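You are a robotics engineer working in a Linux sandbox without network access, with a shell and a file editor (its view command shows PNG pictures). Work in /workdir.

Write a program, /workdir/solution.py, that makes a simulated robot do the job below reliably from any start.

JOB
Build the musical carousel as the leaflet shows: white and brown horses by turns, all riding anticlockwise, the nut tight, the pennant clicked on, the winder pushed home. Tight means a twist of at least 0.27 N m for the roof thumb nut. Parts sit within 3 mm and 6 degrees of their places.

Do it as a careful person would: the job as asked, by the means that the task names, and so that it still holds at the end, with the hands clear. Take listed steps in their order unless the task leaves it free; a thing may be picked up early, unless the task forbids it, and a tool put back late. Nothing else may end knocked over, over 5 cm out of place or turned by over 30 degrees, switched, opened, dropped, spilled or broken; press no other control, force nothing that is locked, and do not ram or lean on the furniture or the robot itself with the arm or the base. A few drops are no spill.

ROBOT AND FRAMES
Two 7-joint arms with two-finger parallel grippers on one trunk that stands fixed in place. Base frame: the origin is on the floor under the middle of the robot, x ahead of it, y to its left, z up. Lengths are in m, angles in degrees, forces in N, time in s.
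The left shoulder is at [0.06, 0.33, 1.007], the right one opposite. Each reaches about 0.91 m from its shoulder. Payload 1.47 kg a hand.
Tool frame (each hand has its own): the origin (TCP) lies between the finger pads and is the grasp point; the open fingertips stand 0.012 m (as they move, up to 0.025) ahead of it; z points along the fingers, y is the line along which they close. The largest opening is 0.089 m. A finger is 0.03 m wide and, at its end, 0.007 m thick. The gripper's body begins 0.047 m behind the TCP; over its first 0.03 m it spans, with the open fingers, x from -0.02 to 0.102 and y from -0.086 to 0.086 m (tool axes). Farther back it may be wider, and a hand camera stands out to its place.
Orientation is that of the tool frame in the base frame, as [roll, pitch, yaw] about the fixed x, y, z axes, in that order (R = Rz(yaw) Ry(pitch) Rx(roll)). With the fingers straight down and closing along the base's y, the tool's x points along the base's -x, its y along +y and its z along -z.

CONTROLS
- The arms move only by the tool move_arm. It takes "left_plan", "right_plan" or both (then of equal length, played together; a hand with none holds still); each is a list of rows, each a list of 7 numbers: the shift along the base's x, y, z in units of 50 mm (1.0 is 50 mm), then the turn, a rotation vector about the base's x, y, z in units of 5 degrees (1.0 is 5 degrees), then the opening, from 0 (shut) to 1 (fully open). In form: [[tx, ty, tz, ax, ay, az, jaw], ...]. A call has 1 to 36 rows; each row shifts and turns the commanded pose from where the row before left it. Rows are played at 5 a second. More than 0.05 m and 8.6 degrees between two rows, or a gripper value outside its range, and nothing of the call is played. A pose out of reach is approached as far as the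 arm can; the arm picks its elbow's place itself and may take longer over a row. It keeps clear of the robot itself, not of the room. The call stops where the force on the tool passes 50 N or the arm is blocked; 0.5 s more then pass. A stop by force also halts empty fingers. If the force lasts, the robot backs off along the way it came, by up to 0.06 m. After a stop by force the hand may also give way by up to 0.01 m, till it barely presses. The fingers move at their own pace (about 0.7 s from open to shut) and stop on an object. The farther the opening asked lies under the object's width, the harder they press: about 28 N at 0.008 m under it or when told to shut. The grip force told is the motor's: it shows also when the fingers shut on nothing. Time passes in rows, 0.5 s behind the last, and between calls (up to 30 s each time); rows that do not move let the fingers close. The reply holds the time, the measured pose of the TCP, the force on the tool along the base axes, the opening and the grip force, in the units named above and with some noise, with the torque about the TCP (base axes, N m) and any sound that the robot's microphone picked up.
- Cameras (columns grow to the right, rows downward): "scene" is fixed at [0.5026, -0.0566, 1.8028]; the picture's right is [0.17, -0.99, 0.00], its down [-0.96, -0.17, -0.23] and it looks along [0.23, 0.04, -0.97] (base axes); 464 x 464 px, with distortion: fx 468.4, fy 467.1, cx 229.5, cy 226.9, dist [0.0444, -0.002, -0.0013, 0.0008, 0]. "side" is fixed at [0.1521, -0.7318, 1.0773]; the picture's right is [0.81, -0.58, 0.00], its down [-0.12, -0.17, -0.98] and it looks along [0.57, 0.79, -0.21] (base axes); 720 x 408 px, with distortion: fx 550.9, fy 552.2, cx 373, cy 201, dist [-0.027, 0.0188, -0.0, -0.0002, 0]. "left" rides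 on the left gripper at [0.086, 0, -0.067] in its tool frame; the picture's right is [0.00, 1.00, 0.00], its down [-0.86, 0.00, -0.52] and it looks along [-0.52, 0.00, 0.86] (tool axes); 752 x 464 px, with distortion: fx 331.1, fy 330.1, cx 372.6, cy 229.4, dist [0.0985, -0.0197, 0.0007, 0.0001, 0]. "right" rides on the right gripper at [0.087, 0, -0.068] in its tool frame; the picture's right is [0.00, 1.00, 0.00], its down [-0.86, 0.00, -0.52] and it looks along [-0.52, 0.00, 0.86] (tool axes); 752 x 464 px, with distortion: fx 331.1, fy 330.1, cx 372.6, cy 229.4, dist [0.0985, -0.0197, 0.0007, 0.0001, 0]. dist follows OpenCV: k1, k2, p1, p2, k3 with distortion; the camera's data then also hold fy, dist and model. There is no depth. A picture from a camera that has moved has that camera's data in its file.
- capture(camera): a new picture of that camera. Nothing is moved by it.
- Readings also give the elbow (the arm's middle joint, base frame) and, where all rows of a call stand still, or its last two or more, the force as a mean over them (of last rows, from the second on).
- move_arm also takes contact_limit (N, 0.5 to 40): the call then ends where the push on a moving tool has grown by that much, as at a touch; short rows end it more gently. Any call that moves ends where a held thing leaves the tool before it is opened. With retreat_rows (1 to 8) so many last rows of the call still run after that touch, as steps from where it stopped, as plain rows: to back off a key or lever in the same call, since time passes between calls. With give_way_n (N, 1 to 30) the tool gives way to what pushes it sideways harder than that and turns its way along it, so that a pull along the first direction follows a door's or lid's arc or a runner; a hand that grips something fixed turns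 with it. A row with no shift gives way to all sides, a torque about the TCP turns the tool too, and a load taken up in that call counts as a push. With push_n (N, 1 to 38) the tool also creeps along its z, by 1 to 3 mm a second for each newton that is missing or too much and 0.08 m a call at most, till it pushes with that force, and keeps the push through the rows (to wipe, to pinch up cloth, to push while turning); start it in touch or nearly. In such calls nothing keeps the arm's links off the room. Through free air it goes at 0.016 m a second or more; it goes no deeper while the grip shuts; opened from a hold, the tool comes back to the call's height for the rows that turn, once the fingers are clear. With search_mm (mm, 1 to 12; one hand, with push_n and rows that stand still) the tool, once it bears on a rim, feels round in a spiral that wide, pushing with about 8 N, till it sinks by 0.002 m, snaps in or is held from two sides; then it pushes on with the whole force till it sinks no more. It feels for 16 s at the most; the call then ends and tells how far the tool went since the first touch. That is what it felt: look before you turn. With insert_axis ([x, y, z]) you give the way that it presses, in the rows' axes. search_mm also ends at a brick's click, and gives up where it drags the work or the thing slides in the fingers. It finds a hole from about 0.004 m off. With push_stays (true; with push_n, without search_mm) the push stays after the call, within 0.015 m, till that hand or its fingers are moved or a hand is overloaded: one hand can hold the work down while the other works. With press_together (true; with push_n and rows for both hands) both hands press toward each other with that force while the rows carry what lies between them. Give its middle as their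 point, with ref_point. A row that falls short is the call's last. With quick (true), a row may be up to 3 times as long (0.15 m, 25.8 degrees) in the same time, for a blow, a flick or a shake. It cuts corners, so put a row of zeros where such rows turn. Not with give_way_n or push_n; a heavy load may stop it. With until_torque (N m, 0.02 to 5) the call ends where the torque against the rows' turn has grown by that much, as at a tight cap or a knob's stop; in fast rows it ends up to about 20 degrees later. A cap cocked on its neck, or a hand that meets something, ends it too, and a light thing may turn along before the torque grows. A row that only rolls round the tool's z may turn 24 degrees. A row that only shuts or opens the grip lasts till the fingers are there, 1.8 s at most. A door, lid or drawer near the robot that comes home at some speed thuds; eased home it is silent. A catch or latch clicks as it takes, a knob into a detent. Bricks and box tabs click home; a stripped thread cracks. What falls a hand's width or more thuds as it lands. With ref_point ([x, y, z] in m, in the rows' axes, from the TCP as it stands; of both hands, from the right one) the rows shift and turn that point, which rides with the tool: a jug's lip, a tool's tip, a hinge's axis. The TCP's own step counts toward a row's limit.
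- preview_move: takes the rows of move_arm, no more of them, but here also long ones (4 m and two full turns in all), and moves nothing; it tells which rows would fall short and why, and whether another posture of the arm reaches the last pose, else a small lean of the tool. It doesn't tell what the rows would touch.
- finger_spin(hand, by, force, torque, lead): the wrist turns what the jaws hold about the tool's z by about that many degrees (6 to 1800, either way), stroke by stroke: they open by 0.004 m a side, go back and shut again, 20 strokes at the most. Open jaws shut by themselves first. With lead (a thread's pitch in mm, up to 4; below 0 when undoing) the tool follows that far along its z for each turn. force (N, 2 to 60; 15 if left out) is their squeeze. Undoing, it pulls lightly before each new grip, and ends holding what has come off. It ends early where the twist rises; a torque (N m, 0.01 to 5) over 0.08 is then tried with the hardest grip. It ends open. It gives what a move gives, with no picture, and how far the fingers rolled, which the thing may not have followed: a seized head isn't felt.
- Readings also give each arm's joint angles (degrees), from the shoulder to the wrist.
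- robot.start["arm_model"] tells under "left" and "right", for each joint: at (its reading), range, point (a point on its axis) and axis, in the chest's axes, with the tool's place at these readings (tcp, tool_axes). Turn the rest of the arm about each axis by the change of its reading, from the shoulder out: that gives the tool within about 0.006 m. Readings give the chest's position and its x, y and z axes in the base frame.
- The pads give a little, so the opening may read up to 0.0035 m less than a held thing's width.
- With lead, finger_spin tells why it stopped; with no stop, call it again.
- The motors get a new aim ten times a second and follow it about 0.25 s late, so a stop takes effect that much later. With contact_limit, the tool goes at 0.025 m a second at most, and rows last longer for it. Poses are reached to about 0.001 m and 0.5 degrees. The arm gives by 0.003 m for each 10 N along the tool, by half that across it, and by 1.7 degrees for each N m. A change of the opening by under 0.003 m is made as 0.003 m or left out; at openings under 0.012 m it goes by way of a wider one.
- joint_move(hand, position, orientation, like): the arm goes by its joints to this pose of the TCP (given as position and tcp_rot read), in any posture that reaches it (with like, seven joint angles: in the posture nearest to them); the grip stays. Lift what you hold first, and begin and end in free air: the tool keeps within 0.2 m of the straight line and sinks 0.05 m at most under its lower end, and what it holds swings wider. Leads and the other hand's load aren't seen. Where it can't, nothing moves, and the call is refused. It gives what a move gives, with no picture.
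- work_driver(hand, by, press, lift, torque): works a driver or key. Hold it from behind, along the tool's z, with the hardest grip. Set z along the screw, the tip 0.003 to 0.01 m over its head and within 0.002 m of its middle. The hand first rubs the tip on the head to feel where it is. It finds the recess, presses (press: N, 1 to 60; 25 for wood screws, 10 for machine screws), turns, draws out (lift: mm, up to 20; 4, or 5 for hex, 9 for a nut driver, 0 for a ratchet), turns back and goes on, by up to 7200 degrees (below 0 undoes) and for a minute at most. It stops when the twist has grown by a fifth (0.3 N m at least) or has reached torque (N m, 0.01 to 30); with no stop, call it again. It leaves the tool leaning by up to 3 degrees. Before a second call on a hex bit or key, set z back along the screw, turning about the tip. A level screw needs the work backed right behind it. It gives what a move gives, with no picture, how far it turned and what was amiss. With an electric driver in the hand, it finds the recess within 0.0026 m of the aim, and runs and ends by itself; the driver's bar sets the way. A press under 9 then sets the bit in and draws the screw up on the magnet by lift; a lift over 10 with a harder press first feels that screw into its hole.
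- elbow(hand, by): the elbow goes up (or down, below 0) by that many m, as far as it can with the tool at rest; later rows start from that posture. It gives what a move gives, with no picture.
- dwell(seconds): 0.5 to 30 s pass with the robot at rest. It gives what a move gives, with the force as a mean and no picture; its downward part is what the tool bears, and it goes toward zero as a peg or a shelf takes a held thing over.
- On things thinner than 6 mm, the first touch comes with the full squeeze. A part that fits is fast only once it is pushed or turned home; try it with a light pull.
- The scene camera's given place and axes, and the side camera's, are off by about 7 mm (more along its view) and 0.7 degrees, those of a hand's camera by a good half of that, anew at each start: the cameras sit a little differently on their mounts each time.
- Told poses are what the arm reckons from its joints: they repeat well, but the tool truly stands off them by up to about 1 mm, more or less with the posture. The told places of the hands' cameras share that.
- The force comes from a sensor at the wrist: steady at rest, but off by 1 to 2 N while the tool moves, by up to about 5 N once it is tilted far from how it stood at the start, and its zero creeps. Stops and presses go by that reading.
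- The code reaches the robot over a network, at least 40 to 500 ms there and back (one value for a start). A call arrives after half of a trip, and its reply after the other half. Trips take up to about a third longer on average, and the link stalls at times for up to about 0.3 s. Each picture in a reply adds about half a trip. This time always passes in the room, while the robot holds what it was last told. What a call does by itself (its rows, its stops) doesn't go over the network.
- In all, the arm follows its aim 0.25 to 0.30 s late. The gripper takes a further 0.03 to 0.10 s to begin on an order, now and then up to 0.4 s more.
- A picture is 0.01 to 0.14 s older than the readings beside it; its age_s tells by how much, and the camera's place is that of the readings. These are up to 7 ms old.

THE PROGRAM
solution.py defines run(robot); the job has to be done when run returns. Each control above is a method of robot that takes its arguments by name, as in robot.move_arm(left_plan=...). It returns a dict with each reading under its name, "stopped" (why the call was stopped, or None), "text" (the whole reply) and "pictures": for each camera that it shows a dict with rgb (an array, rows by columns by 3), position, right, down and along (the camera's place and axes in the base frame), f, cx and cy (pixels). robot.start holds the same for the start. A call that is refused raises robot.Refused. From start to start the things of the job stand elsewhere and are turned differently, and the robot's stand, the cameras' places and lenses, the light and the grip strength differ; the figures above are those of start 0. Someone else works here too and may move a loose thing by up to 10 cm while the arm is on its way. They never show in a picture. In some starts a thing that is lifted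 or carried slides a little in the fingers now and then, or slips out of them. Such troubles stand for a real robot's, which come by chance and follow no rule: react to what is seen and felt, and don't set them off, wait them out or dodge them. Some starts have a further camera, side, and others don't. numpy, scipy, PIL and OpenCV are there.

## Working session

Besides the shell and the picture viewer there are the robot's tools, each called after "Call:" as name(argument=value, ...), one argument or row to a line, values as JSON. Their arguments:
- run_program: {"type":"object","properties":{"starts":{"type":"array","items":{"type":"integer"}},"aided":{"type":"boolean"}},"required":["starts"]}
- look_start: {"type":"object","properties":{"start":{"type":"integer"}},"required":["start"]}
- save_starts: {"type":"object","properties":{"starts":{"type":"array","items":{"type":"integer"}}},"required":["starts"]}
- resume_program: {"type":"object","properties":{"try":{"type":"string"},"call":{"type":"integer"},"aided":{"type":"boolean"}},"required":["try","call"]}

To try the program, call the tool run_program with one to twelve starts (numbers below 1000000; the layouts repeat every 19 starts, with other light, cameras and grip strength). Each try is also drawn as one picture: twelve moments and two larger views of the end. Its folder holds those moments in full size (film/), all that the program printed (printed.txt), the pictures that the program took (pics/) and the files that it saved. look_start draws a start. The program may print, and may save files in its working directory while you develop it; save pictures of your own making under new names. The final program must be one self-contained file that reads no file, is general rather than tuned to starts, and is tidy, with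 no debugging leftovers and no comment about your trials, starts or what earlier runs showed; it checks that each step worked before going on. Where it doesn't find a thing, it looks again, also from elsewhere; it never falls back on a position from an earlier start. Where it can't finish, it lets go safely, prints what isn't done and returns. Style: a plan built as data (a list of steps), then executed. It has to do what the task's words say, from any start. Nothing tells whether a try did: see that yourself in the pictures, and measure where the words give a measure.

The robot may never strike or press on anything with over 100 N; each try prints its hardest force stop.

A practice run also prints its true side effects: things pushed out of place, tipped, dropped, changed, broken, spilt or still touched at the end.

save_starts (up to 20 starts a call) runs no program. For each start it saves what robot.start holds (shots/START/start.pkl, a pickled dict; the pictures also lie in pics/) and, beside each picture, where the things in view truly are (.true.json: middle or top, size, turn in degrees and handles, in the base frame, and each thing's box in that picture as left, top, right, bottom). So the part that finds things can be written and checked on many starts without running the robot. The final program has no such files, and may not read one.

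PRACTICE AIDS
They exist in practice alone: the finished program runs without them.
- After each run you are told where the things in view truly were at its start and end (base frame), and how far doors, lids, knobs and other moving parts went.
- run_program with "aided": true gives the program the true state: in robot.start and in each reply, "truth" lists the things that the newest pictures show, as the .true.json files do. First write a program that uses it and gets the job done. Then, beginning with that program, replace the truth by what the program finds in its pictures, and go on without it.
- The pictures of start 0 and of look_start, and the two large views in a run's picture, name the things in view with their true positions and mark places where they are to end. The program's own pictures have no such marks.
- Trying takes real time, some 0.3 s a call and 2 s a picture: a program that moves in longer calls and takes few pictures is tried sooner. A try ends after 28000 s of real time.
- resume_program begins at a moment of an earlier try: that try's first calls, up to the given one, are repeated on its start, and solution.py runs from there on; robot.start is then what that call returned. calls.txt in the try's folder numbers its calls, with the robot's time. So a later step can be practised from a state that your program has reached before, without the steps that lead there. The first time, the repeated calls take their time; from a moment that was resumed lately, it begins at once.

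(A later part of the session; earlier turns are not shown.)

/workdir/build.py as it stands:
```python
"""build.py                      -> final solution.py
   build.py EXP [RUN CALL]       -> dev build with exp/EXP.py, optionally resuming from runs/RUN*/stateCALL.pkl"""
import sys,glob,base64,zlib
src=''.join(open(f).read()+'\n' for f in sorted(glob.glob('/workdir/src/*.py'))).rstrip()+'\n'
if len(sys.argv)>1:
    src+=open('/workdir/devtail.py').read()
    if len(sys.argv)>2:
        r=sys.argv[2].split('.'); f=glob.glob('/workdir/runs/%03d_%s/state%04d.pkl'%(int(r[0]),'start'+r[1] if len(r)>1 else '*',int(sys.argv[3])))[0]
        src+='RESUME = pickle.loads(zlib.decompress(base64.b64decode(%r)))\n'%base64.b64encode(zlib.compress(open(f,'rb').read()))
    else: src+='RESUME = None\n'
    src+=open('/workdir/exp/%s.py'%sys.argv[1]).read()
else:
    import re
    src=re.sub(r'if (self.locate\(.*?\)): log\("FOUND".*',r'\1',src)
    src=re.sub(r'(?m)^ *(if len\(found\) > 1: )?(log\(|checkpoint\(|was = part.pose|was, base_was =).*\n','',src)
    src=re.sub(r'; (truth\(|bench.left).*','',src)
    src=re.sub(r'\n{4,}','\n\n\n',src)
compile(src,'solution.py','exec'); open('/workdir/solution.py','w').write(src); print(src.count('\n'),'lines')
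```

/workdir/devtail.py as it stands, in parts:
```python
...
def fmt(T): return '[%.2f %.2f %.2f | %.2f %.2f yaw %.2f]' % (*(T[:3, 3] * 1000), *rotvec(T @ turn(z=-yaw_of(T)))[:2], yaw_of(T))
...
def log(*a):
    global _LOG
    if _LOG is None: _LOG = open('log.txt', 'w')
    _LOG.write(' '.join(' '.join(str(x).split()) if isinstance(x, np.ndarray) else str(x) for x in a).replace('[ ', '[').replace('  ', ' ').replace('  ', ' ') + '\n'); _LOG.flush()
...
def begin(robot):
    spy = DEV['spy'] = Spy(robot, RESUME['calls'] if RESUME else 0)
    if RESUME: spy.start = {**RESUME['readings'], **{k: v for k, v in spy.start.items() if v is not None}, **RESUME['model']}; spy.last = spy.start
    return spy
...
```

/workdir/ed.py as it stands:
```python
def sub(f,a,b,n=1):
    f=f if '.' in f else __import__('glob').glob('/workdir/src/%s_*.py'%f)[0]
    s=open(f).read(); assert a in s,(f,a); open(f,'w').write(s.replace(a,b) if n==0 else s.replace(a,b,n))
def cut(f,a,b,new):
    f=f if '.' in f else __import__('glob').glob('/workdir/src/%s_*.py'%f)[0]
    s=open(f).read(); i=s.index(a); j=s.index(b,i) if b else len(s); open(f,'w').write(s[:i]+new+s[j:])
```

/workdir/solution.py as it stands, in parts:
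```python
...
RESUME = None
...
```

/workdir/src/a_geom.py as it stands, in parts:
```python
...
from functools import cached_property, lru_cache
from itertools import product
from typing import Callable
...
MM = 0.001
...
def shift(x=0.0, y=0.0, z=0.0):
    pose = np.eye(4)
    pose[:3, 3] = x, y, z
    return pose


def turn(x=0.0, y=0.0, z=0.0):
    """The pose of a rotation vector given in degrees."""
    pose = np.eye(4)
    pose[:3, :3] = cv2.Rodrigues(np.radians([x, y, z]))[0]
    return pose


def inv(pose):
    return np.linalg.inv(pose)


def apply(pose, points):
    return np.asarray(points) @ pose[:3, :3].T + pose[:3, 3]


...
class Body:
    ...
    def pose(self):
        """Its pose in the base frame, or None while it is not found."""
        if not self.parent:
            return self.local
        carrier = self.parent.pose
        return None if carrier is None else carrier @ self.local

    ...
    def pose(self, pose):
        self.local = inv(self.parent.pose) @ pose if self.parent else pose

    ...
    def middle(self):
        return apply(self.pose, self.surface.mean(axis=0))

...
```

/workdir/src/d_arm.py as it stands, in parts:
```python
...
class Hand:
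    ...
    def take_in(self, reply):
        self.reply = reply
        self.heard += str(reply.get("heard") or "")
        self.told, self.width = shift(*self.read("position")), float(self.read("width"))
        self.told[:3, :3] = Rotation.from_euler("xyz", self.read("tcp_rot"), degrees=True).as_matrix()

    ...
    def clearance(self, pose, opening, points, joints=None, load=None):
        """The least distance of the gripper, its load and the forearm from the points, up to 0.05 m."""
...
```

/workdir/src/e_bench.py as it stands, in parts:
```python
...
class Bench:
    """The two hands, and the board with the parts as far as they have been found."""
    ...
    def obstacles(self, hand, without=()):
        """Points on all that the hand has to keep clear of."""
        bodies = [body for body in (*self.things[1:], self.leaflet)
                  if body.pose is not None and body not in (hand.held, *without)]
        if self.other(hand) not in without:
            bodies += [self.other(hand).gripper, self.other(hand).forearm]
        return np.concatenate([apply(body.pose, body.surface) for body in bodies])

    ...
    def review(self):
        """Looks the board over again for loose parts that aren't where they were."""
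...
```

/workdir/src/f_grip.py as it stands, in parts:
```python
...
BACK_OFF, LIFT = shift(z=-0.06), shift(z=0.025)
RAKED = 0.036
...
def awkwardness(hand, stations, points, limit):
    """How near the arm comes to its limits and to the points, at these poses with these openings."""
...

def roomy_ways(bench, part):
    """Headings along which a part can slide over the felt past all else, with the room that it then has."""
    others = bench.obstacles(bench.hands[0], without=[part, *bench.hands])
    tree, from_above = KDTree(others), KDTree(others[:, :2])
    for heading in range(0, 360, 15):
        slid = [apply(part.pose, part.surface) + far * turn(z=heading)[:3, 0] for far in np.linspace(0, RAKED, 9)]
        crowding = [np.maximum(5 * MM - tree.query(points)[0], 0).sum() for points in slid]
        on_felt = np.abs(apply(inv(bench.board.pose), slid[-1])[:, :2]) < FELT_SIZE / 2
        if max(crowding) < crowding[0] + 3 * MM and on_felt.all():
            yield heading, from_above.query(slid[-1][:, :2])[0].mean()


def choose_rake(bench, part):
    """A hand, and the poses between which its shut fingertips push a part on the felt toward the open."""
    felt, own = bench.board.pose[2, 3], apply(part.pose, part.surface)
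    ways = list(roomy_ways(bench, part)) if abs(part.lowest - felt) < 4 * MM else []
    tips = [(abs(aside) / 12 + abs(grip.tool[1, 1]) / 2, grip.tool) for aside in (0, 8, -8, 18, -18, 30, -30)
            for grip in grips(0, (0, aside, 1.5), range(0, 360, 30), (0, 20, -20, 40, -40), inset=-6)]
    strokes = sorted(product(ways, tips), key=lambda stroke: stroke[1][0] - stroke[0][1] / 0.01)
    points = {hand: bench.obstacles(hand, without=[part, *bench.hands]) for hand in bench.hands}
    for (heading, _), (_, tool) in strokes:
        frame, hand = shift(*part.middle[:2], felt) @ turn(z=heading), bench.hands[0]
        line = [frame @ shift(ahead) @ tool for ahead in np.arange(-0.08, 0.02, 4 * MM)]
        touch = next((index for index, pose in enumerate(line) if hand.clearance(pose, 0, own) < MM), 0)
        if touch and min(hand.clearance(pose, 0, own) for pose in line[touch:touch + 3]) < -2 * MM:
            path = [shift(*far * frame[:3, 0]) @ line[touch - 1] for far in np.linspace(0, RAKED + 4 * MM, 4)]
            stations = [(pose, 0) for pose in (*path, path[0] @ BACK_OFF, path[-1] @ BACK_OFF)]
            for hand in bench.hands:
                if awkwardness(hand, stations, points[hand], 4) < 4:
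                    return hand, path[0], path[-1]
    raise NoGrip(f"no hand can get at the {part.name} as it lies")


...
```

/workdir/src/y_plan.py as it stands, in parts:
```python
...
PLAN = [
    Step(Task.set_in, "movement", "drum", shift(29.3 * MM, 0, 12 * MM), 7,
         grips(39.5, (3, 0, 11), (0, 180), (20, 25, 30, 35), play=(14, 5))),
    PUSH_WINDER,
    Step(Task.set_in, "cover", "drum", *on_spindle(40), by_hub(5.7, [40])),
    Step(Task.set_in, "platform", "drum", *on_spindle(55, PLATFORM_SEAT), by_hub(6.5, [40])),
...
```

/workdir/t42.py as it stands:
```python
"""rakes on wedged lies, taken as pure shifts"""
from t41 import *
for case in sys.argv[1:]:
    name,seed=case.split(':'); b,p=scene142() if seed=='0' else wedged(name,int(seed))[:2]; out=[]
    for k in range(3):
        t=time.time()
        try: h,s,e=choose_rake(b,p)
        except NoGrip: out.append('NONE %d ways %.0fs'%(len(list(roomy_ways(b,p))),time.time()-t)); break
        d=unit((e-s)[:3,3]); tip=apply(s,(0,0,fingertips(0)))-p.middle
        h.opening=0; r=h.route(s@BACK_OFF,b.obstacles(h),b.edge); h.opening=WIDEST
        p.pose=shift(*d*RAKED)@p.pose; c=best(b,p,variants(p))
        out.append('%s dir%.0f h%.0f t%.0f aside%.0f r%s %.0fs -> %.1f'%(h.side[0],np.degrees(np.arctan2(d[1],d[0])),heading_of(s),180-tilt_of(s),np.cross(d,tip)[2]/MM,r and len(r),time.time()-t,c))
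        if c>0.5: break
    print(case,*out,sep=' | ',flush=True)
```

```bash
cd /workdir && ls runs/052_start142/state*; cat > exp/rake.py <<'E'
_run = run
@guarded
def run(robot):
    RESUME['calls'] = 399
    spy = begin(robot)
    def survey(bench):
        for hand in bench.hands:
            hand.take_in(spy.start); hand.opening = hand.width
        drum = bench.parts['drum']; drum.pose = shift(0, 0.004) @ drum.pose
        for st in PLAN[:4]:
            p = bench.parts[st.part]; p.parent, p.local = drum, st.seat
        brown = [bench.parts[n + ' brown horse'] for n in ('first', 'second')]
        log('BROWN', *[fmt(p.pose) for p in brown])
        brown[0].doubted = True
        bench.review()
        PLAN[:] = PLAN[4:6]
    Bench.survey = survey
    _run(spy); log('END cpu %.0f' % time.process_time())
E
python build.py rake 52.142 $(ls runs/052_start142/state* | tail -1 | sed 's/.*state0*\([0-9]*\).pkl/\1/')
```

```text
runs/052_start142/state0025.pkl
2393 lines
```

Call:
resume_program(
  try="051_start142",
  call=399,
  aided=false,
)

```text
start 142: the program ran to its end; ended at 2086 s after 221 calls; force stops 0; side effects: none; picture: runs/053_start142/film.png
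truly, at the start (base frame, m): carousel drum middle [0.706, -0.008, 0.854], turned -92.0 degrees; music movement middle [0.587, 0.162, 0.762], turned -92.0 degrees; drum cover middle [0.785, 0.271, 0.756], turned -92.0 degrees; carousel platform middle [0.625, 0.279, 0.758], turned -92.0 degrees; white carousel horse middle [0.574, -0.14, 0.797], turned -92.0 degrees; brown carousel horse middle [0.571, -0.23, 0.797], turned -92.0 degrees; white carousel horse middle [0.568, -0.32, 0.797], turned -92.0 degrees; brown carousel horse middle [0.637, -0.187, 0.797], turned -92.0 degrees; mirror column middle [0.633, -0.289, 0.792], turned -92.0 degrees; carousel roof middle [0.758, -0.283, 0.769], turned -92.0 degrees; carousel winder middle [0.662, 0.159, 0.764], turned -92.0 degrees; roof thumb nut middle [0.579, 0.087, 0.761], turned -92.0 degrees; carousel pennant middle [0.575, -0.049, 0.768], turned -92.0 degrees; carousel project board middle [0.706, -0.007, 0.751], turned -92.0 degrees
truly, at the end (base frame, m): carousel drum middle [0.706, -0.004, 0.854], turned -92.0 degrees; music movement middle [0.706, -0.032, 0.774], turned -92.0 degrees; drum cover middle [0.706, -0.003, 0.796], turned -92.0 degrees; carousel platform middle [0.706, -0.002, 0.813], turned -92.0 degrees; white carousel horse middle [0.575, -0.141, 0.797], turned -92.0 degrees; brown carousel horse middle [0.661, -0.003, 0.856], turned -93.0 degrees; white carousel horse middle [0.569, -0.321, 0.797], turned -92.0 degrees; brown carousel horse middle [0.75, -0.002, 0.856], turned 89.0 degrees; mirror column middle [0.633, -0.289, 0.792], turned -92.0 degrees; carousel roof middle [0.758, -0.283, 0.769], turned -92.0 degrees; carousel winder middle [0.704, -0.076, 0.773], turned -92.0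 degrees; roof thumb nut middle [0.579, 0.087, 0.761], turned -92.0 degrees; carousel pennant middle [0.575, -0.049, 0.768], turned -92.0 degrees
Once more, since the first brown horse had to be pushed clear.
Once more, since the fingers met something beside the first brown horse.
Once more, since the first brown horse had to be pushed clear.
Not done: set in the cover, set in the platform, mount the first brown horse, mount the second brown horse, mount the first white horse, mount the second white horse, straighten the first brown horse, straighten the second brown horse, straighten the first white horse, straighten the second white horse, set in the column, set in the roof, screw on the nut, tighten the nut, set in the pennant, click on the pennant, push home the winder, level the winder.
```

```bash
cd /workdir; grep -v "capture" runs/053_start142/log.txt | grep -v "^ *#.* n[0-9]* *t" | cut -c1-230 | sed -n 1,60p
```

```text
BROWN [636.11 -185.05 749.13 | 2.92 1.43 yaw -92.05] [569.49 -227.96 748.98 | 2.96 1.69 yaw -91.77]
REFIT [0.87 0.83]
REFIT [0.98 0.93]
REFIT [0.7 0.66]
REFIT [0.91 0.87]
REFIT [0.81 0.78]
REFIT [0.85 0.82]
REFIT [0.89 0.85]
REFIT [0.9 0.86]
LOCATE first brown horse 0.50/90 0.50/90 0.49/90
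FOUND first brown horse [676.62 -85.09 754.90 | -44.70 -78.34 yaw 60.17]
CHECKPOINT 421 surveyed cpu 64
 #425 move_ l n7 {'contact_limit': 4} t1410 p[615.4 -22.7 777.1] r[-179.6 0. -165.3] F[0.1 0.5 1.4] T[-0.03 0.08 0.02] w0.0 g23 q[ 48 52 -22 75 21 57 -144] STOP stopped in row 7 (left hand): touch
 #426 move_ l n1 {'contact_limit': 4} t1412 p[615.5 -23.4 777.1] r[179.9 0.1 -164.7] F[0.2 1. 3.4] T[-0.1 0.09 0.02] w0.0 g23 q[ 48 52 -23 75 21 57 -143]
 #427 move_ l n14 {'contact_limit': 4} t1414 p[618.2 -34.2 777.3] r[179.9 0. -164.7] F[0.7 -0.5 2.4] T[-0.02 0.01 0.02] w0.0 g22 q[ 47 54 -22 71 21 59 -142] STOP stopped in row 6 (left hand): touch
 #428 move_ l n13 {'contact_limit': 4} t1417 p[616.5 -30. 834.8] r[179.8 0. -164.7] F[0.3 0.1 -0.2] T[-0.02 0.07 0.02] w0.0 g22 q[ 47 48 -22 71 18 64 -141]
CHECKPOINT 428 trouble cpu 74
CHECKPOINT 428 trouble cpu 74
PRINT Once more, since the first brown horse had to be pushed clear.
REFIT [0.17 0.14 0.13 0.12 0.13 0.12 0.13 0.12 0.12 0.16 0.13 0.13 0.13 0.12 0.12 0.13 0.13 0.13 0.13 0.13 0.13 0.13 0.13 0.13]
LEFT first brown horse [0.55 -0.33 2.67 | -0.75 0.12 yaw 2.57] dru 77/490 cov 69/103 pla 81/511 roo 76/75 swhor 82/201 fbhor 16/478 win 82/80 nut 83/102 pen 90/59
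REFIT [0.89 0.84]
REFIT [0.98 0.94]
REFIT [0.72 0.66]
REFIT [0.91 0.87]
REFIT [0.81 0.77]
REFIT [0.86 0.82]
REFIT [0.89 0.85]
REFIT [0.88 0.84]
LOCATE first brown horse 0.48/89 0.48/89
FOUND first brown horse [677.87 -94.55 754.05 | -43.77 -77.77 yaw 60.72]
STEP set in the first brown horse right heading 90 tilt 90 [-0.00 -19.41 90.00 | -90.00 0.00 yaw 90.00]
TAKE first brown horse [-0.39 -0.12 0.07 | -0.13 0.35 yaw -0.04] err [-0.41 -0.21 0.23 | -0.02 -0.02 yaw -0.00] dru 79/48 cov 90/25 pla 76/221 swhor 75/355 fbhor 47/408 nut 75/38 pen 88/123
 #466 move_ r n8 {'contact_limit': 4} t1577 p[600.4 -50.7 785.5] r[-179.9 0.4 -29.8] F[0.5 0.7 1.2] T[-0.06 0.07 0.01] w25.6 g0 q[26 39 2 93 -1 48 58] STOP stopped in row 8 (right hand): touch
 #467 move_ r n3 {'contact_limit': 4} t1578 p[600.6 -50.3 785.1] r[-179.9 0.4 -29.8] F[0.2 0.6 2. ] T[-0.05 0.08 0.01] w25.6 g0 q[26 39 2 92 -1 48 58] STOP stopped in row 3 (right hand): touch
CHECKPOINT 467 trouble cpu 155
CHECKPOINT 467 trouble cpu 155
PRINT Once more, since the fingers met something beside the first brown horse.
 #470 move_ r n13 {'contact_limit': 8} t1585 p[599.8 -51.2 844.9] r[-179.9 0.4 -29.8] F[0.7 0.1 0.2] T[-0.04 0.11 0. ] w33.5 g0 q[26 34 2 91 -1 56 58]
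REFIT [0.18 0.15 0.15 0.15 0.15 0.13 0.14 0.14 0.12 0.17 0.15 0.13 0.16 0.14 0.13 0.14 0.14 0.14 0.14 0.14 0.14 0.15 0.14 0.14]
LEFT first brown horse [0.17 -0.08 1.11 | 0.31 0.42 yaw 2.37] dru 78/502 cov 75/107 pla 81/505 roo 76/68 swhor 84/198 fbhor 16/477 win 81/80 nut 84/104 pen 90/59
REFIT [0.88 0.84]
REFIT [0.98 0.94]
REFIT [0.71 0.66]
REFIT [0.9 0.86]
REFIT [0.83 0.79]
REFIT [0.52 0.5 0.51 0.51 0.5 0.5 0.5 0.5 0.5 0.51 0.5 0.5 0.5 0.5 0.37 0.5 0.43 0.47 0.51 0.5 0.5 0.38 0.32 0.29]
REFIT [0.85 0.82]
REFIT [0.88 0.84]
REFIT [0.91 0.86]
 #506 move_ l n7 {'contact_limit': 4} t1726 p[610.6 -28.2 775.1] r[179.7 -0.1 -150. ] F[0.4 0.3 0.6] T[-0.07 0.08 0.02] w0.0 g20 q[ 24 51 14 75 -13 56 -110]
 #507 move_ l n14 {'contact_limit': 4} t1730 p[630. -63.3 774.9] r[-179.9 0.2 -150. ] F[0.3 0.3 0.2] T[-0.05 0.08 0.02] w0.0 g20 q[ 27 59 14 59 -13 62 -110]
 #508 move_ l n13 {'contact_limit': 4} t1733 p[628.1 -59. 835.3] r[-179.9 0.2 -150. ] F[0.3 0. 0.5] T[-0.02 0.07 0.01] w0.0 g20 q[ 26 54 14 59 -13 68 -110]
CHECKPOINT 508 trouble cpu 184
CHECKPOINT 508 trouble cpu 184
PRINT Once more, since the first brown horse had to be pushed clear.
REFIT [0.18 0.14 0.14 0.14 0.14 0.14 0.14 0.14 0.12 0.15 0.14 0.13 0.14 0.13 0.14 0.14 0.14 0.14 0.14 0.14 0.15 0.14 0.14 0.14]
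LEFT first brown horse [0.29 -0.24 2.08 | -0.08 0.39 yaw 2.51] dru 81/502 cov 72/105 pla 83/507 roo 76/78 swhor 84/198 fbhor 16/475 win 83/79 nut 83/101 pen 91/58
REFIT [0.91 0.87]
REFIT [0.98 0.94]
```

```bash
cd /workdir && python - <<'E'
from ed import sub
sub('f','''    for (heading, _), (_, tool) in strokes:
        frame, hand = shift(*part.middle[:2], felt) @ turn(z=heading), bench.hands[0]
        line = [frame @ shift(ahead) @ tool for ahead in np.arange(-0.08, 0.02, 4 * MM)]
        touch = next((index for index, pose in enumerate(line) if hand.clearance(pose, 0, own) < MM), 0)
        if touch and min(hand.clearance(pose, 0, own) for pose in line[touch:touch + 3]) < -2 * MM:
            path = [shift(*far * frame[:3, 0]) @ line[touch - 1] for far in np.linspace(0, RAKED + 4 * MM, 4)]
            stations = [(pose, 0) for pose in (*path, path[0] @ BACK_OFF, path[-1] @ BACK_OFF)]
            for hand in bench.hands:
                if awkwardness(hand, stations, points[hand], 4) < 4:
                    return hand, path[0], path[-1]
''','''    for (heading, _), (_, tool) in strokes:
        frame = shift(*part.middle[:2], felt) @ turn(z=heading)
        line = [frame @ shift(ahead) @ tool for ahead in np.arange(-0.08, 0.02, 3 * MM)]
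        gaps = (bench.hands[0].clearance(pose, 0, own) for pose in line)
        near = next((index for index, gap in enumerate(gaps) if gap < 2.5 * MM), 0)
        if near and min(islice(gaps, 4), default=0) < -2 * MM:
            path = [shift(*far * frame[:3, 0]) @ line[near - 1] for far in np.linspace(0, RAKED + 4 * MM, 4)]
            stations = [(pose, 0) for pose in (*path, path[0] @ BACK_OFF, path[-1] @ BACK_OFF)]
            for hand in bench.hands:
                if awkwardness(hand, stations, others, 4) < 4:
                    return hand, path[0], path[-1]
''')
sub('f','''    points = {hand: bench.obstacles(hand, without=[part, *bench.hands]) for hand in bench.hands}
''','')
sub('f','''    felt, own = bench.board.pose[2, 3], apply(part.pose, part.surface)
    ways = list(roomy_ways(bench, part)) if abs(part.lowest - felt) < 4 * MM else []
''','''    felt, own = bench.board.pose[2, 3], apply(part.pose, part.surface)
    others = bench.obstacles(bench.hands[0], without=[part, *bench.hands])
    ways = roomy_ways(own, others, bench.board) if abs(part.lowest - felt) < 4 * MM else []
''')
sub('f','''def roomy_ways(bench, part):
    """Headings along which a part can slide over the felt past all else, with the room that it then has."""
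    others = bench.obstacles(bench.hands[0], without=[part, *bench.hands])
''','''def roomy_ways(own, others, board):
    """Headings along which a part's points can slide over the felt past the others, with the room they then have."""
''')
sub('f','slid = [apply(part.pose, part.surface) + far','slid = [own + far')
sub('f','inv(bench.board.pose), slid','inv(board.pose), slid')
sub('a','from itertools import product','from itertools import islice, product')
sub('t42.py',"'NONE %d ways %.0fs'%(len(list(roomy_ways(b,p))),time.time()-t)","'NONE %.0fs'%(time.time()-t)")
E
sed -n '/^def roomy_ways/,/^def easy_stroke/p' src/f_grip.py; head -22 src/a_geom.py
(timeout 560 python t42.py horse:0 horse:4 horse:48 movement:5 movement:13 column:1 nut:2 nut:5 nut:6 nut:7 nut:9 > v/h0.txt & timeout 560 python t42.py pennant:{1,4,5,7,11,12,14,15,16,18} > v/h1.txt; wait); cat v/h0.txt v/h1.txt
```

```text
def roomy_ways(own, others, board):
    """Headings along which a part's points can slide over the felt past the others, with the room they then have."""
    tree, from_above = KDTree(others), KDTree(others[:, :2])
    for heading in range(0, 360, 15):
        slid = [own + far * turn(z=heading)[:3, 0] for far in np.linspace(0, RAKED, 9)]
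        crowding = [np.maximum(5 * MM - tree.query(points)[0], 0).sum() for points in slid]
        on_felt = np.abs(apply(inv(board.pose), slid[-1])[:, :2]) < FELT_SIZE / 2
        if max(crowding) < crowding[0] + 3 * MM and on_felt.all():
            yield heading, from_above.query(slid[-1][:, :2])[0].mean()


def choose_rake(bench, part):
    """A hand, and the poses between which its shut fingertips push a part on the felt toward the open."""
    felt, own = bench.board.pose[2, 3], apply(part.pose, part.surface)
    others = bench.obstacles(bench.hands[0], without=[part, *bench.hands])
    ways = roomy_ways(own, others, bench.board) if abs(part.lowest - felt) < 4 * MM else []
    tips = [(abs(aside) / 12 + abs(grip.tool[1, 1]) / 2, grip.tool) for aside in (0, 8, -8, 18, -18, 30, -30)
            for grip in grips(0, (0, aside, 1.5), range(0, 360, 30), (0, 20, -20, 40, -40), inset=-6)]
    strokes = sorted(product(ways, tips), key=lambda stroke: stroke[1][0] - stroke[0][1] / 0.01)
    for (heading, _), (_, tool) in strokes:
        frame = shift(*part.middle[:2], felt) @ turn(z=heading)
        line = [frame @ shift(ahead) @ tool for ahead in np.arange(-0.08, 0.02, 3 * MM)]
        gaps = (bench.hands[0].clearance(pose, 0, own) for pose in line)
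        near = next((index for index, gap in enumerate(gaps) if gap < 2.5 * MM), 0)
        if near and min(islice(gaps, 4), default=0) < -2 * MM:
            path = [shift(*far * frame[:3, 0]) @ line[near - 1] for far in np.linspace(0, RAKED + 4 * MM, 4)]
            stations = [(pose, 0) for pose in (*path, path[0] @ BACK_OFF, path[-1] @ BACK_OFF)]
            for hand in bench.hands:
                if awkwardness(hand, stations, others, 4) < 4:
                    return hand, path[0], path[-1]
    raise NoGrip(f"no hand can get at the {part.name} as it lies")


def easy_stroke(hand, place, grip, angle):
"""Builds the musical carousel.

The kit's parts are described as simple solids.  Their poses are found by fitting
the outlines of these solids to the pictures, first on the board, then in the hand
and at last in their places.  PLAN lists the steps; run() carries them out.
"""
from contextlib import suppress
from copy import copy
from dataclasses import dataclass, replace
from functools import cached_property, lru_cache
from itertools import islice, product
from typing import Callable

import cv2
import numpy as np
from scipy.ndimage import gaussian_filter, gaussian_filter1d, maximum_filter1d
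from scipy.sparse.csgraph import dijkstra
from scipy.spatial import ConvexHull, KDTree
from scipy.spatial.transform import Rotation

MM = 0.001
UP = np.array([0.0, 0.0, 1.0])
horse:0 | l dir-60 h30 t0 aside-0 r28 4s -> 4.5
horse:4 | r dir180 h90 t0 aside30 r17 45s -> 1.5
horse:48 | r dir-150 h-60 t0 aside0 r27 2s -> -2.1 | NONE 0s
movement:5 | l dir-45 h-135 t40 aside25 r14 11s -> 5.6
movement:13 | l dir105 h-135 t0 aside18 r20 29s -> 5.0
column:1 | l dir-75 h15 t40 aside-1 r35 20s -> 2.7
nut:2 | r dir75 h-15 t40 aside1 r35 38s -> 10.2
nut:5 | NONE 43s
nut:6 | l dir180 h-90 t40 aside-13 r16 39s -> 6.7
nut:7 | r dir-120 h-60 t40 aside-15 r36 47s -> 2.3
nut:9 | l dir-75 h15 t40 aside-1 r35 24s -> 2.2
pennant:1 | r dir-120 h-60 t40 aside-15 r35 39s -> 4.9
pennant:4 | r dir45 h135 t20 aside20 r15 1s -> 5.1
pennant:5 | l dir150 h30 t40 aside3 r40 31s -> 4.1
pennant:7 | l dir-90 h60 t40 aside-9 r35 41s -> 3.1
pennant:11 | r dir-90 h-30 t40 aside-3 r33 38s -> 5.4
pennant:12 | r dir-75 h75 t40 aside-9 r16 34s -> 5.1
pennant:14 | r dir-120 h90 t40 aside21 r18 48s -> 6.7
pennant:15 | r dir165 h-15 t40 aside-18 r39 25s -> 6.0
pennant:16 | l dir-165 h-105 t40 aside-3 r16 30s -> 5.2
pennant:18 | r dir-60 h-90 t40 aside-9 r26 40s -> 5.4
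```

```bash
cd /workdir && python - <<'E'
from ed import sub
sub('f','''    ways = roomy_ways(own, others, bench.board) if abs(part.lowest - felt) < 4 * MM else []
''','''    slides = abs(part.lowest - felt) < 4 * MM and (part.fallen or not part.stand)
    ways = roomy_ways(own, others, bench.board) if slides else []
''')
sub('g','''        """A step that sets it upright, or else lays it in the open, best where it can be set upright from."""''','''        """A step that sets it upright, or else gets it into the open, best where it can be set upright from."""''')
E
python build.py rake 52.142 25
```

```text
2394 lines
```

Call:
resume_program(
  try="051_start142",
  call=399,
  aided=false,
)

```text
start 142: the program ran to its end; ended at 1785 s after 149 calls; force stops 0; side effects: none; picture: runs/054_start142/film.png
truly, at the start (base frame, m): carousel drum middle [0.706, -0.008, 0.854], turned -92.0 degrees; music movement middle [0.587, 0.162, 0.762], turned -92.0 degrees; drum cover middle [0.785, 0.271, 0.756], turned -92.0 degrees; carousel platform middle [0.625, 0.279, 0.758], turned -92.0 degrees; white carousel horse middle [0.574, -0.14, 0.797], turned -92.0 degrees; brown carousel horse middle [0.571, -0.23, 0.797], turned -92.0 degrees; white carousel horse middle [0.568, -0.32, 0.797], turned -92.0 degrees; brown carousel horse middle [0.637, -0.187, 0.797], turned -92.0 degrees; mirror column middle [0.633, -0.289, 0.792], turned -92.0 degrees; carousel roof middle [0.758, -0.283, 0.769], turned -92.0 degrees; carousel winder middle [0.662, 0.159, 0.764], turned -92.0 degrees; roof thumb nut middle [0.579, 0.087, 0.761], turned -92.0 degrees; carousel pennant middle [0.575, -0.049, 0.768], turned -92.0 degrees; carousel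 project board middle [0.706, -0.007, 0.751], turned -92.0 degrees
truly, at the end (base frame, m): carousel drum middle [0.706, -0.004, 0.854], turned -92.0 degrees; drum cover middle [0.706, -0.003, 0.796], turned -92.0 degrees; carousel platform middle [0.707, -0.002, 0.813], turned -95.0 degrees; white carousel horse middle [0.575, -0.141, 0.797], turned -92.0 degrees; brown carousel horse middle [0.662, 0.0, 0.856], turned -95.0 degrees; white carousel horse middle [0.569, -0.321, 0.797], turned -92.0 degrees; brown carousel horse middle [0.754, -0.006, 0.856], turned 87.0 degrees; mirror column middle [0.633, -0.289, 0.792], turned -92.0 degrees; carousel roof middle [0.758, -0.283, 0.769], turned -92.0 degrees; carousel winder middle [0.704, -0.076, 0.773], turned -92.0 degrees; roof thumb nut middle [0.579, 0.087, 0.761], turned -92.0 degrees; carousel pennant middle [0.575, -0.049, 0.768], turned -92.0 degrees
Once more, since the first brown horse had to be pushed clear.
Not done: set in the cover, set in the platform, mount the first brown horse, mount the second brown horse, mount the first white horse, mount the second white horse, straighten the first brown horse, straighten the second brown horse, straighten the first white horse, straighten the second white horse, set in the column, set in the roof, screw on the nut, tighten the nut, set in the pennant, click on the pennant, push home the winder, level the winder.
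```

```bash
cd /workdir && python build.py && python lint.py && python -c "import solution" && cp -r src old/src_055 && cp solution.py old/final_055.py; awk 'length>120' solution.py | wc -l; diff old/final_051.py solution.py | grep -c '^[<>]'; grep -n "checkpoint\|near(\|fmt(\|pickle\|truth" solution.py
```

```text
2253 lines
unused edges {'eye'}
unused free {'off'}
unused seats {'part'}
once ['__str__']
0
56
```

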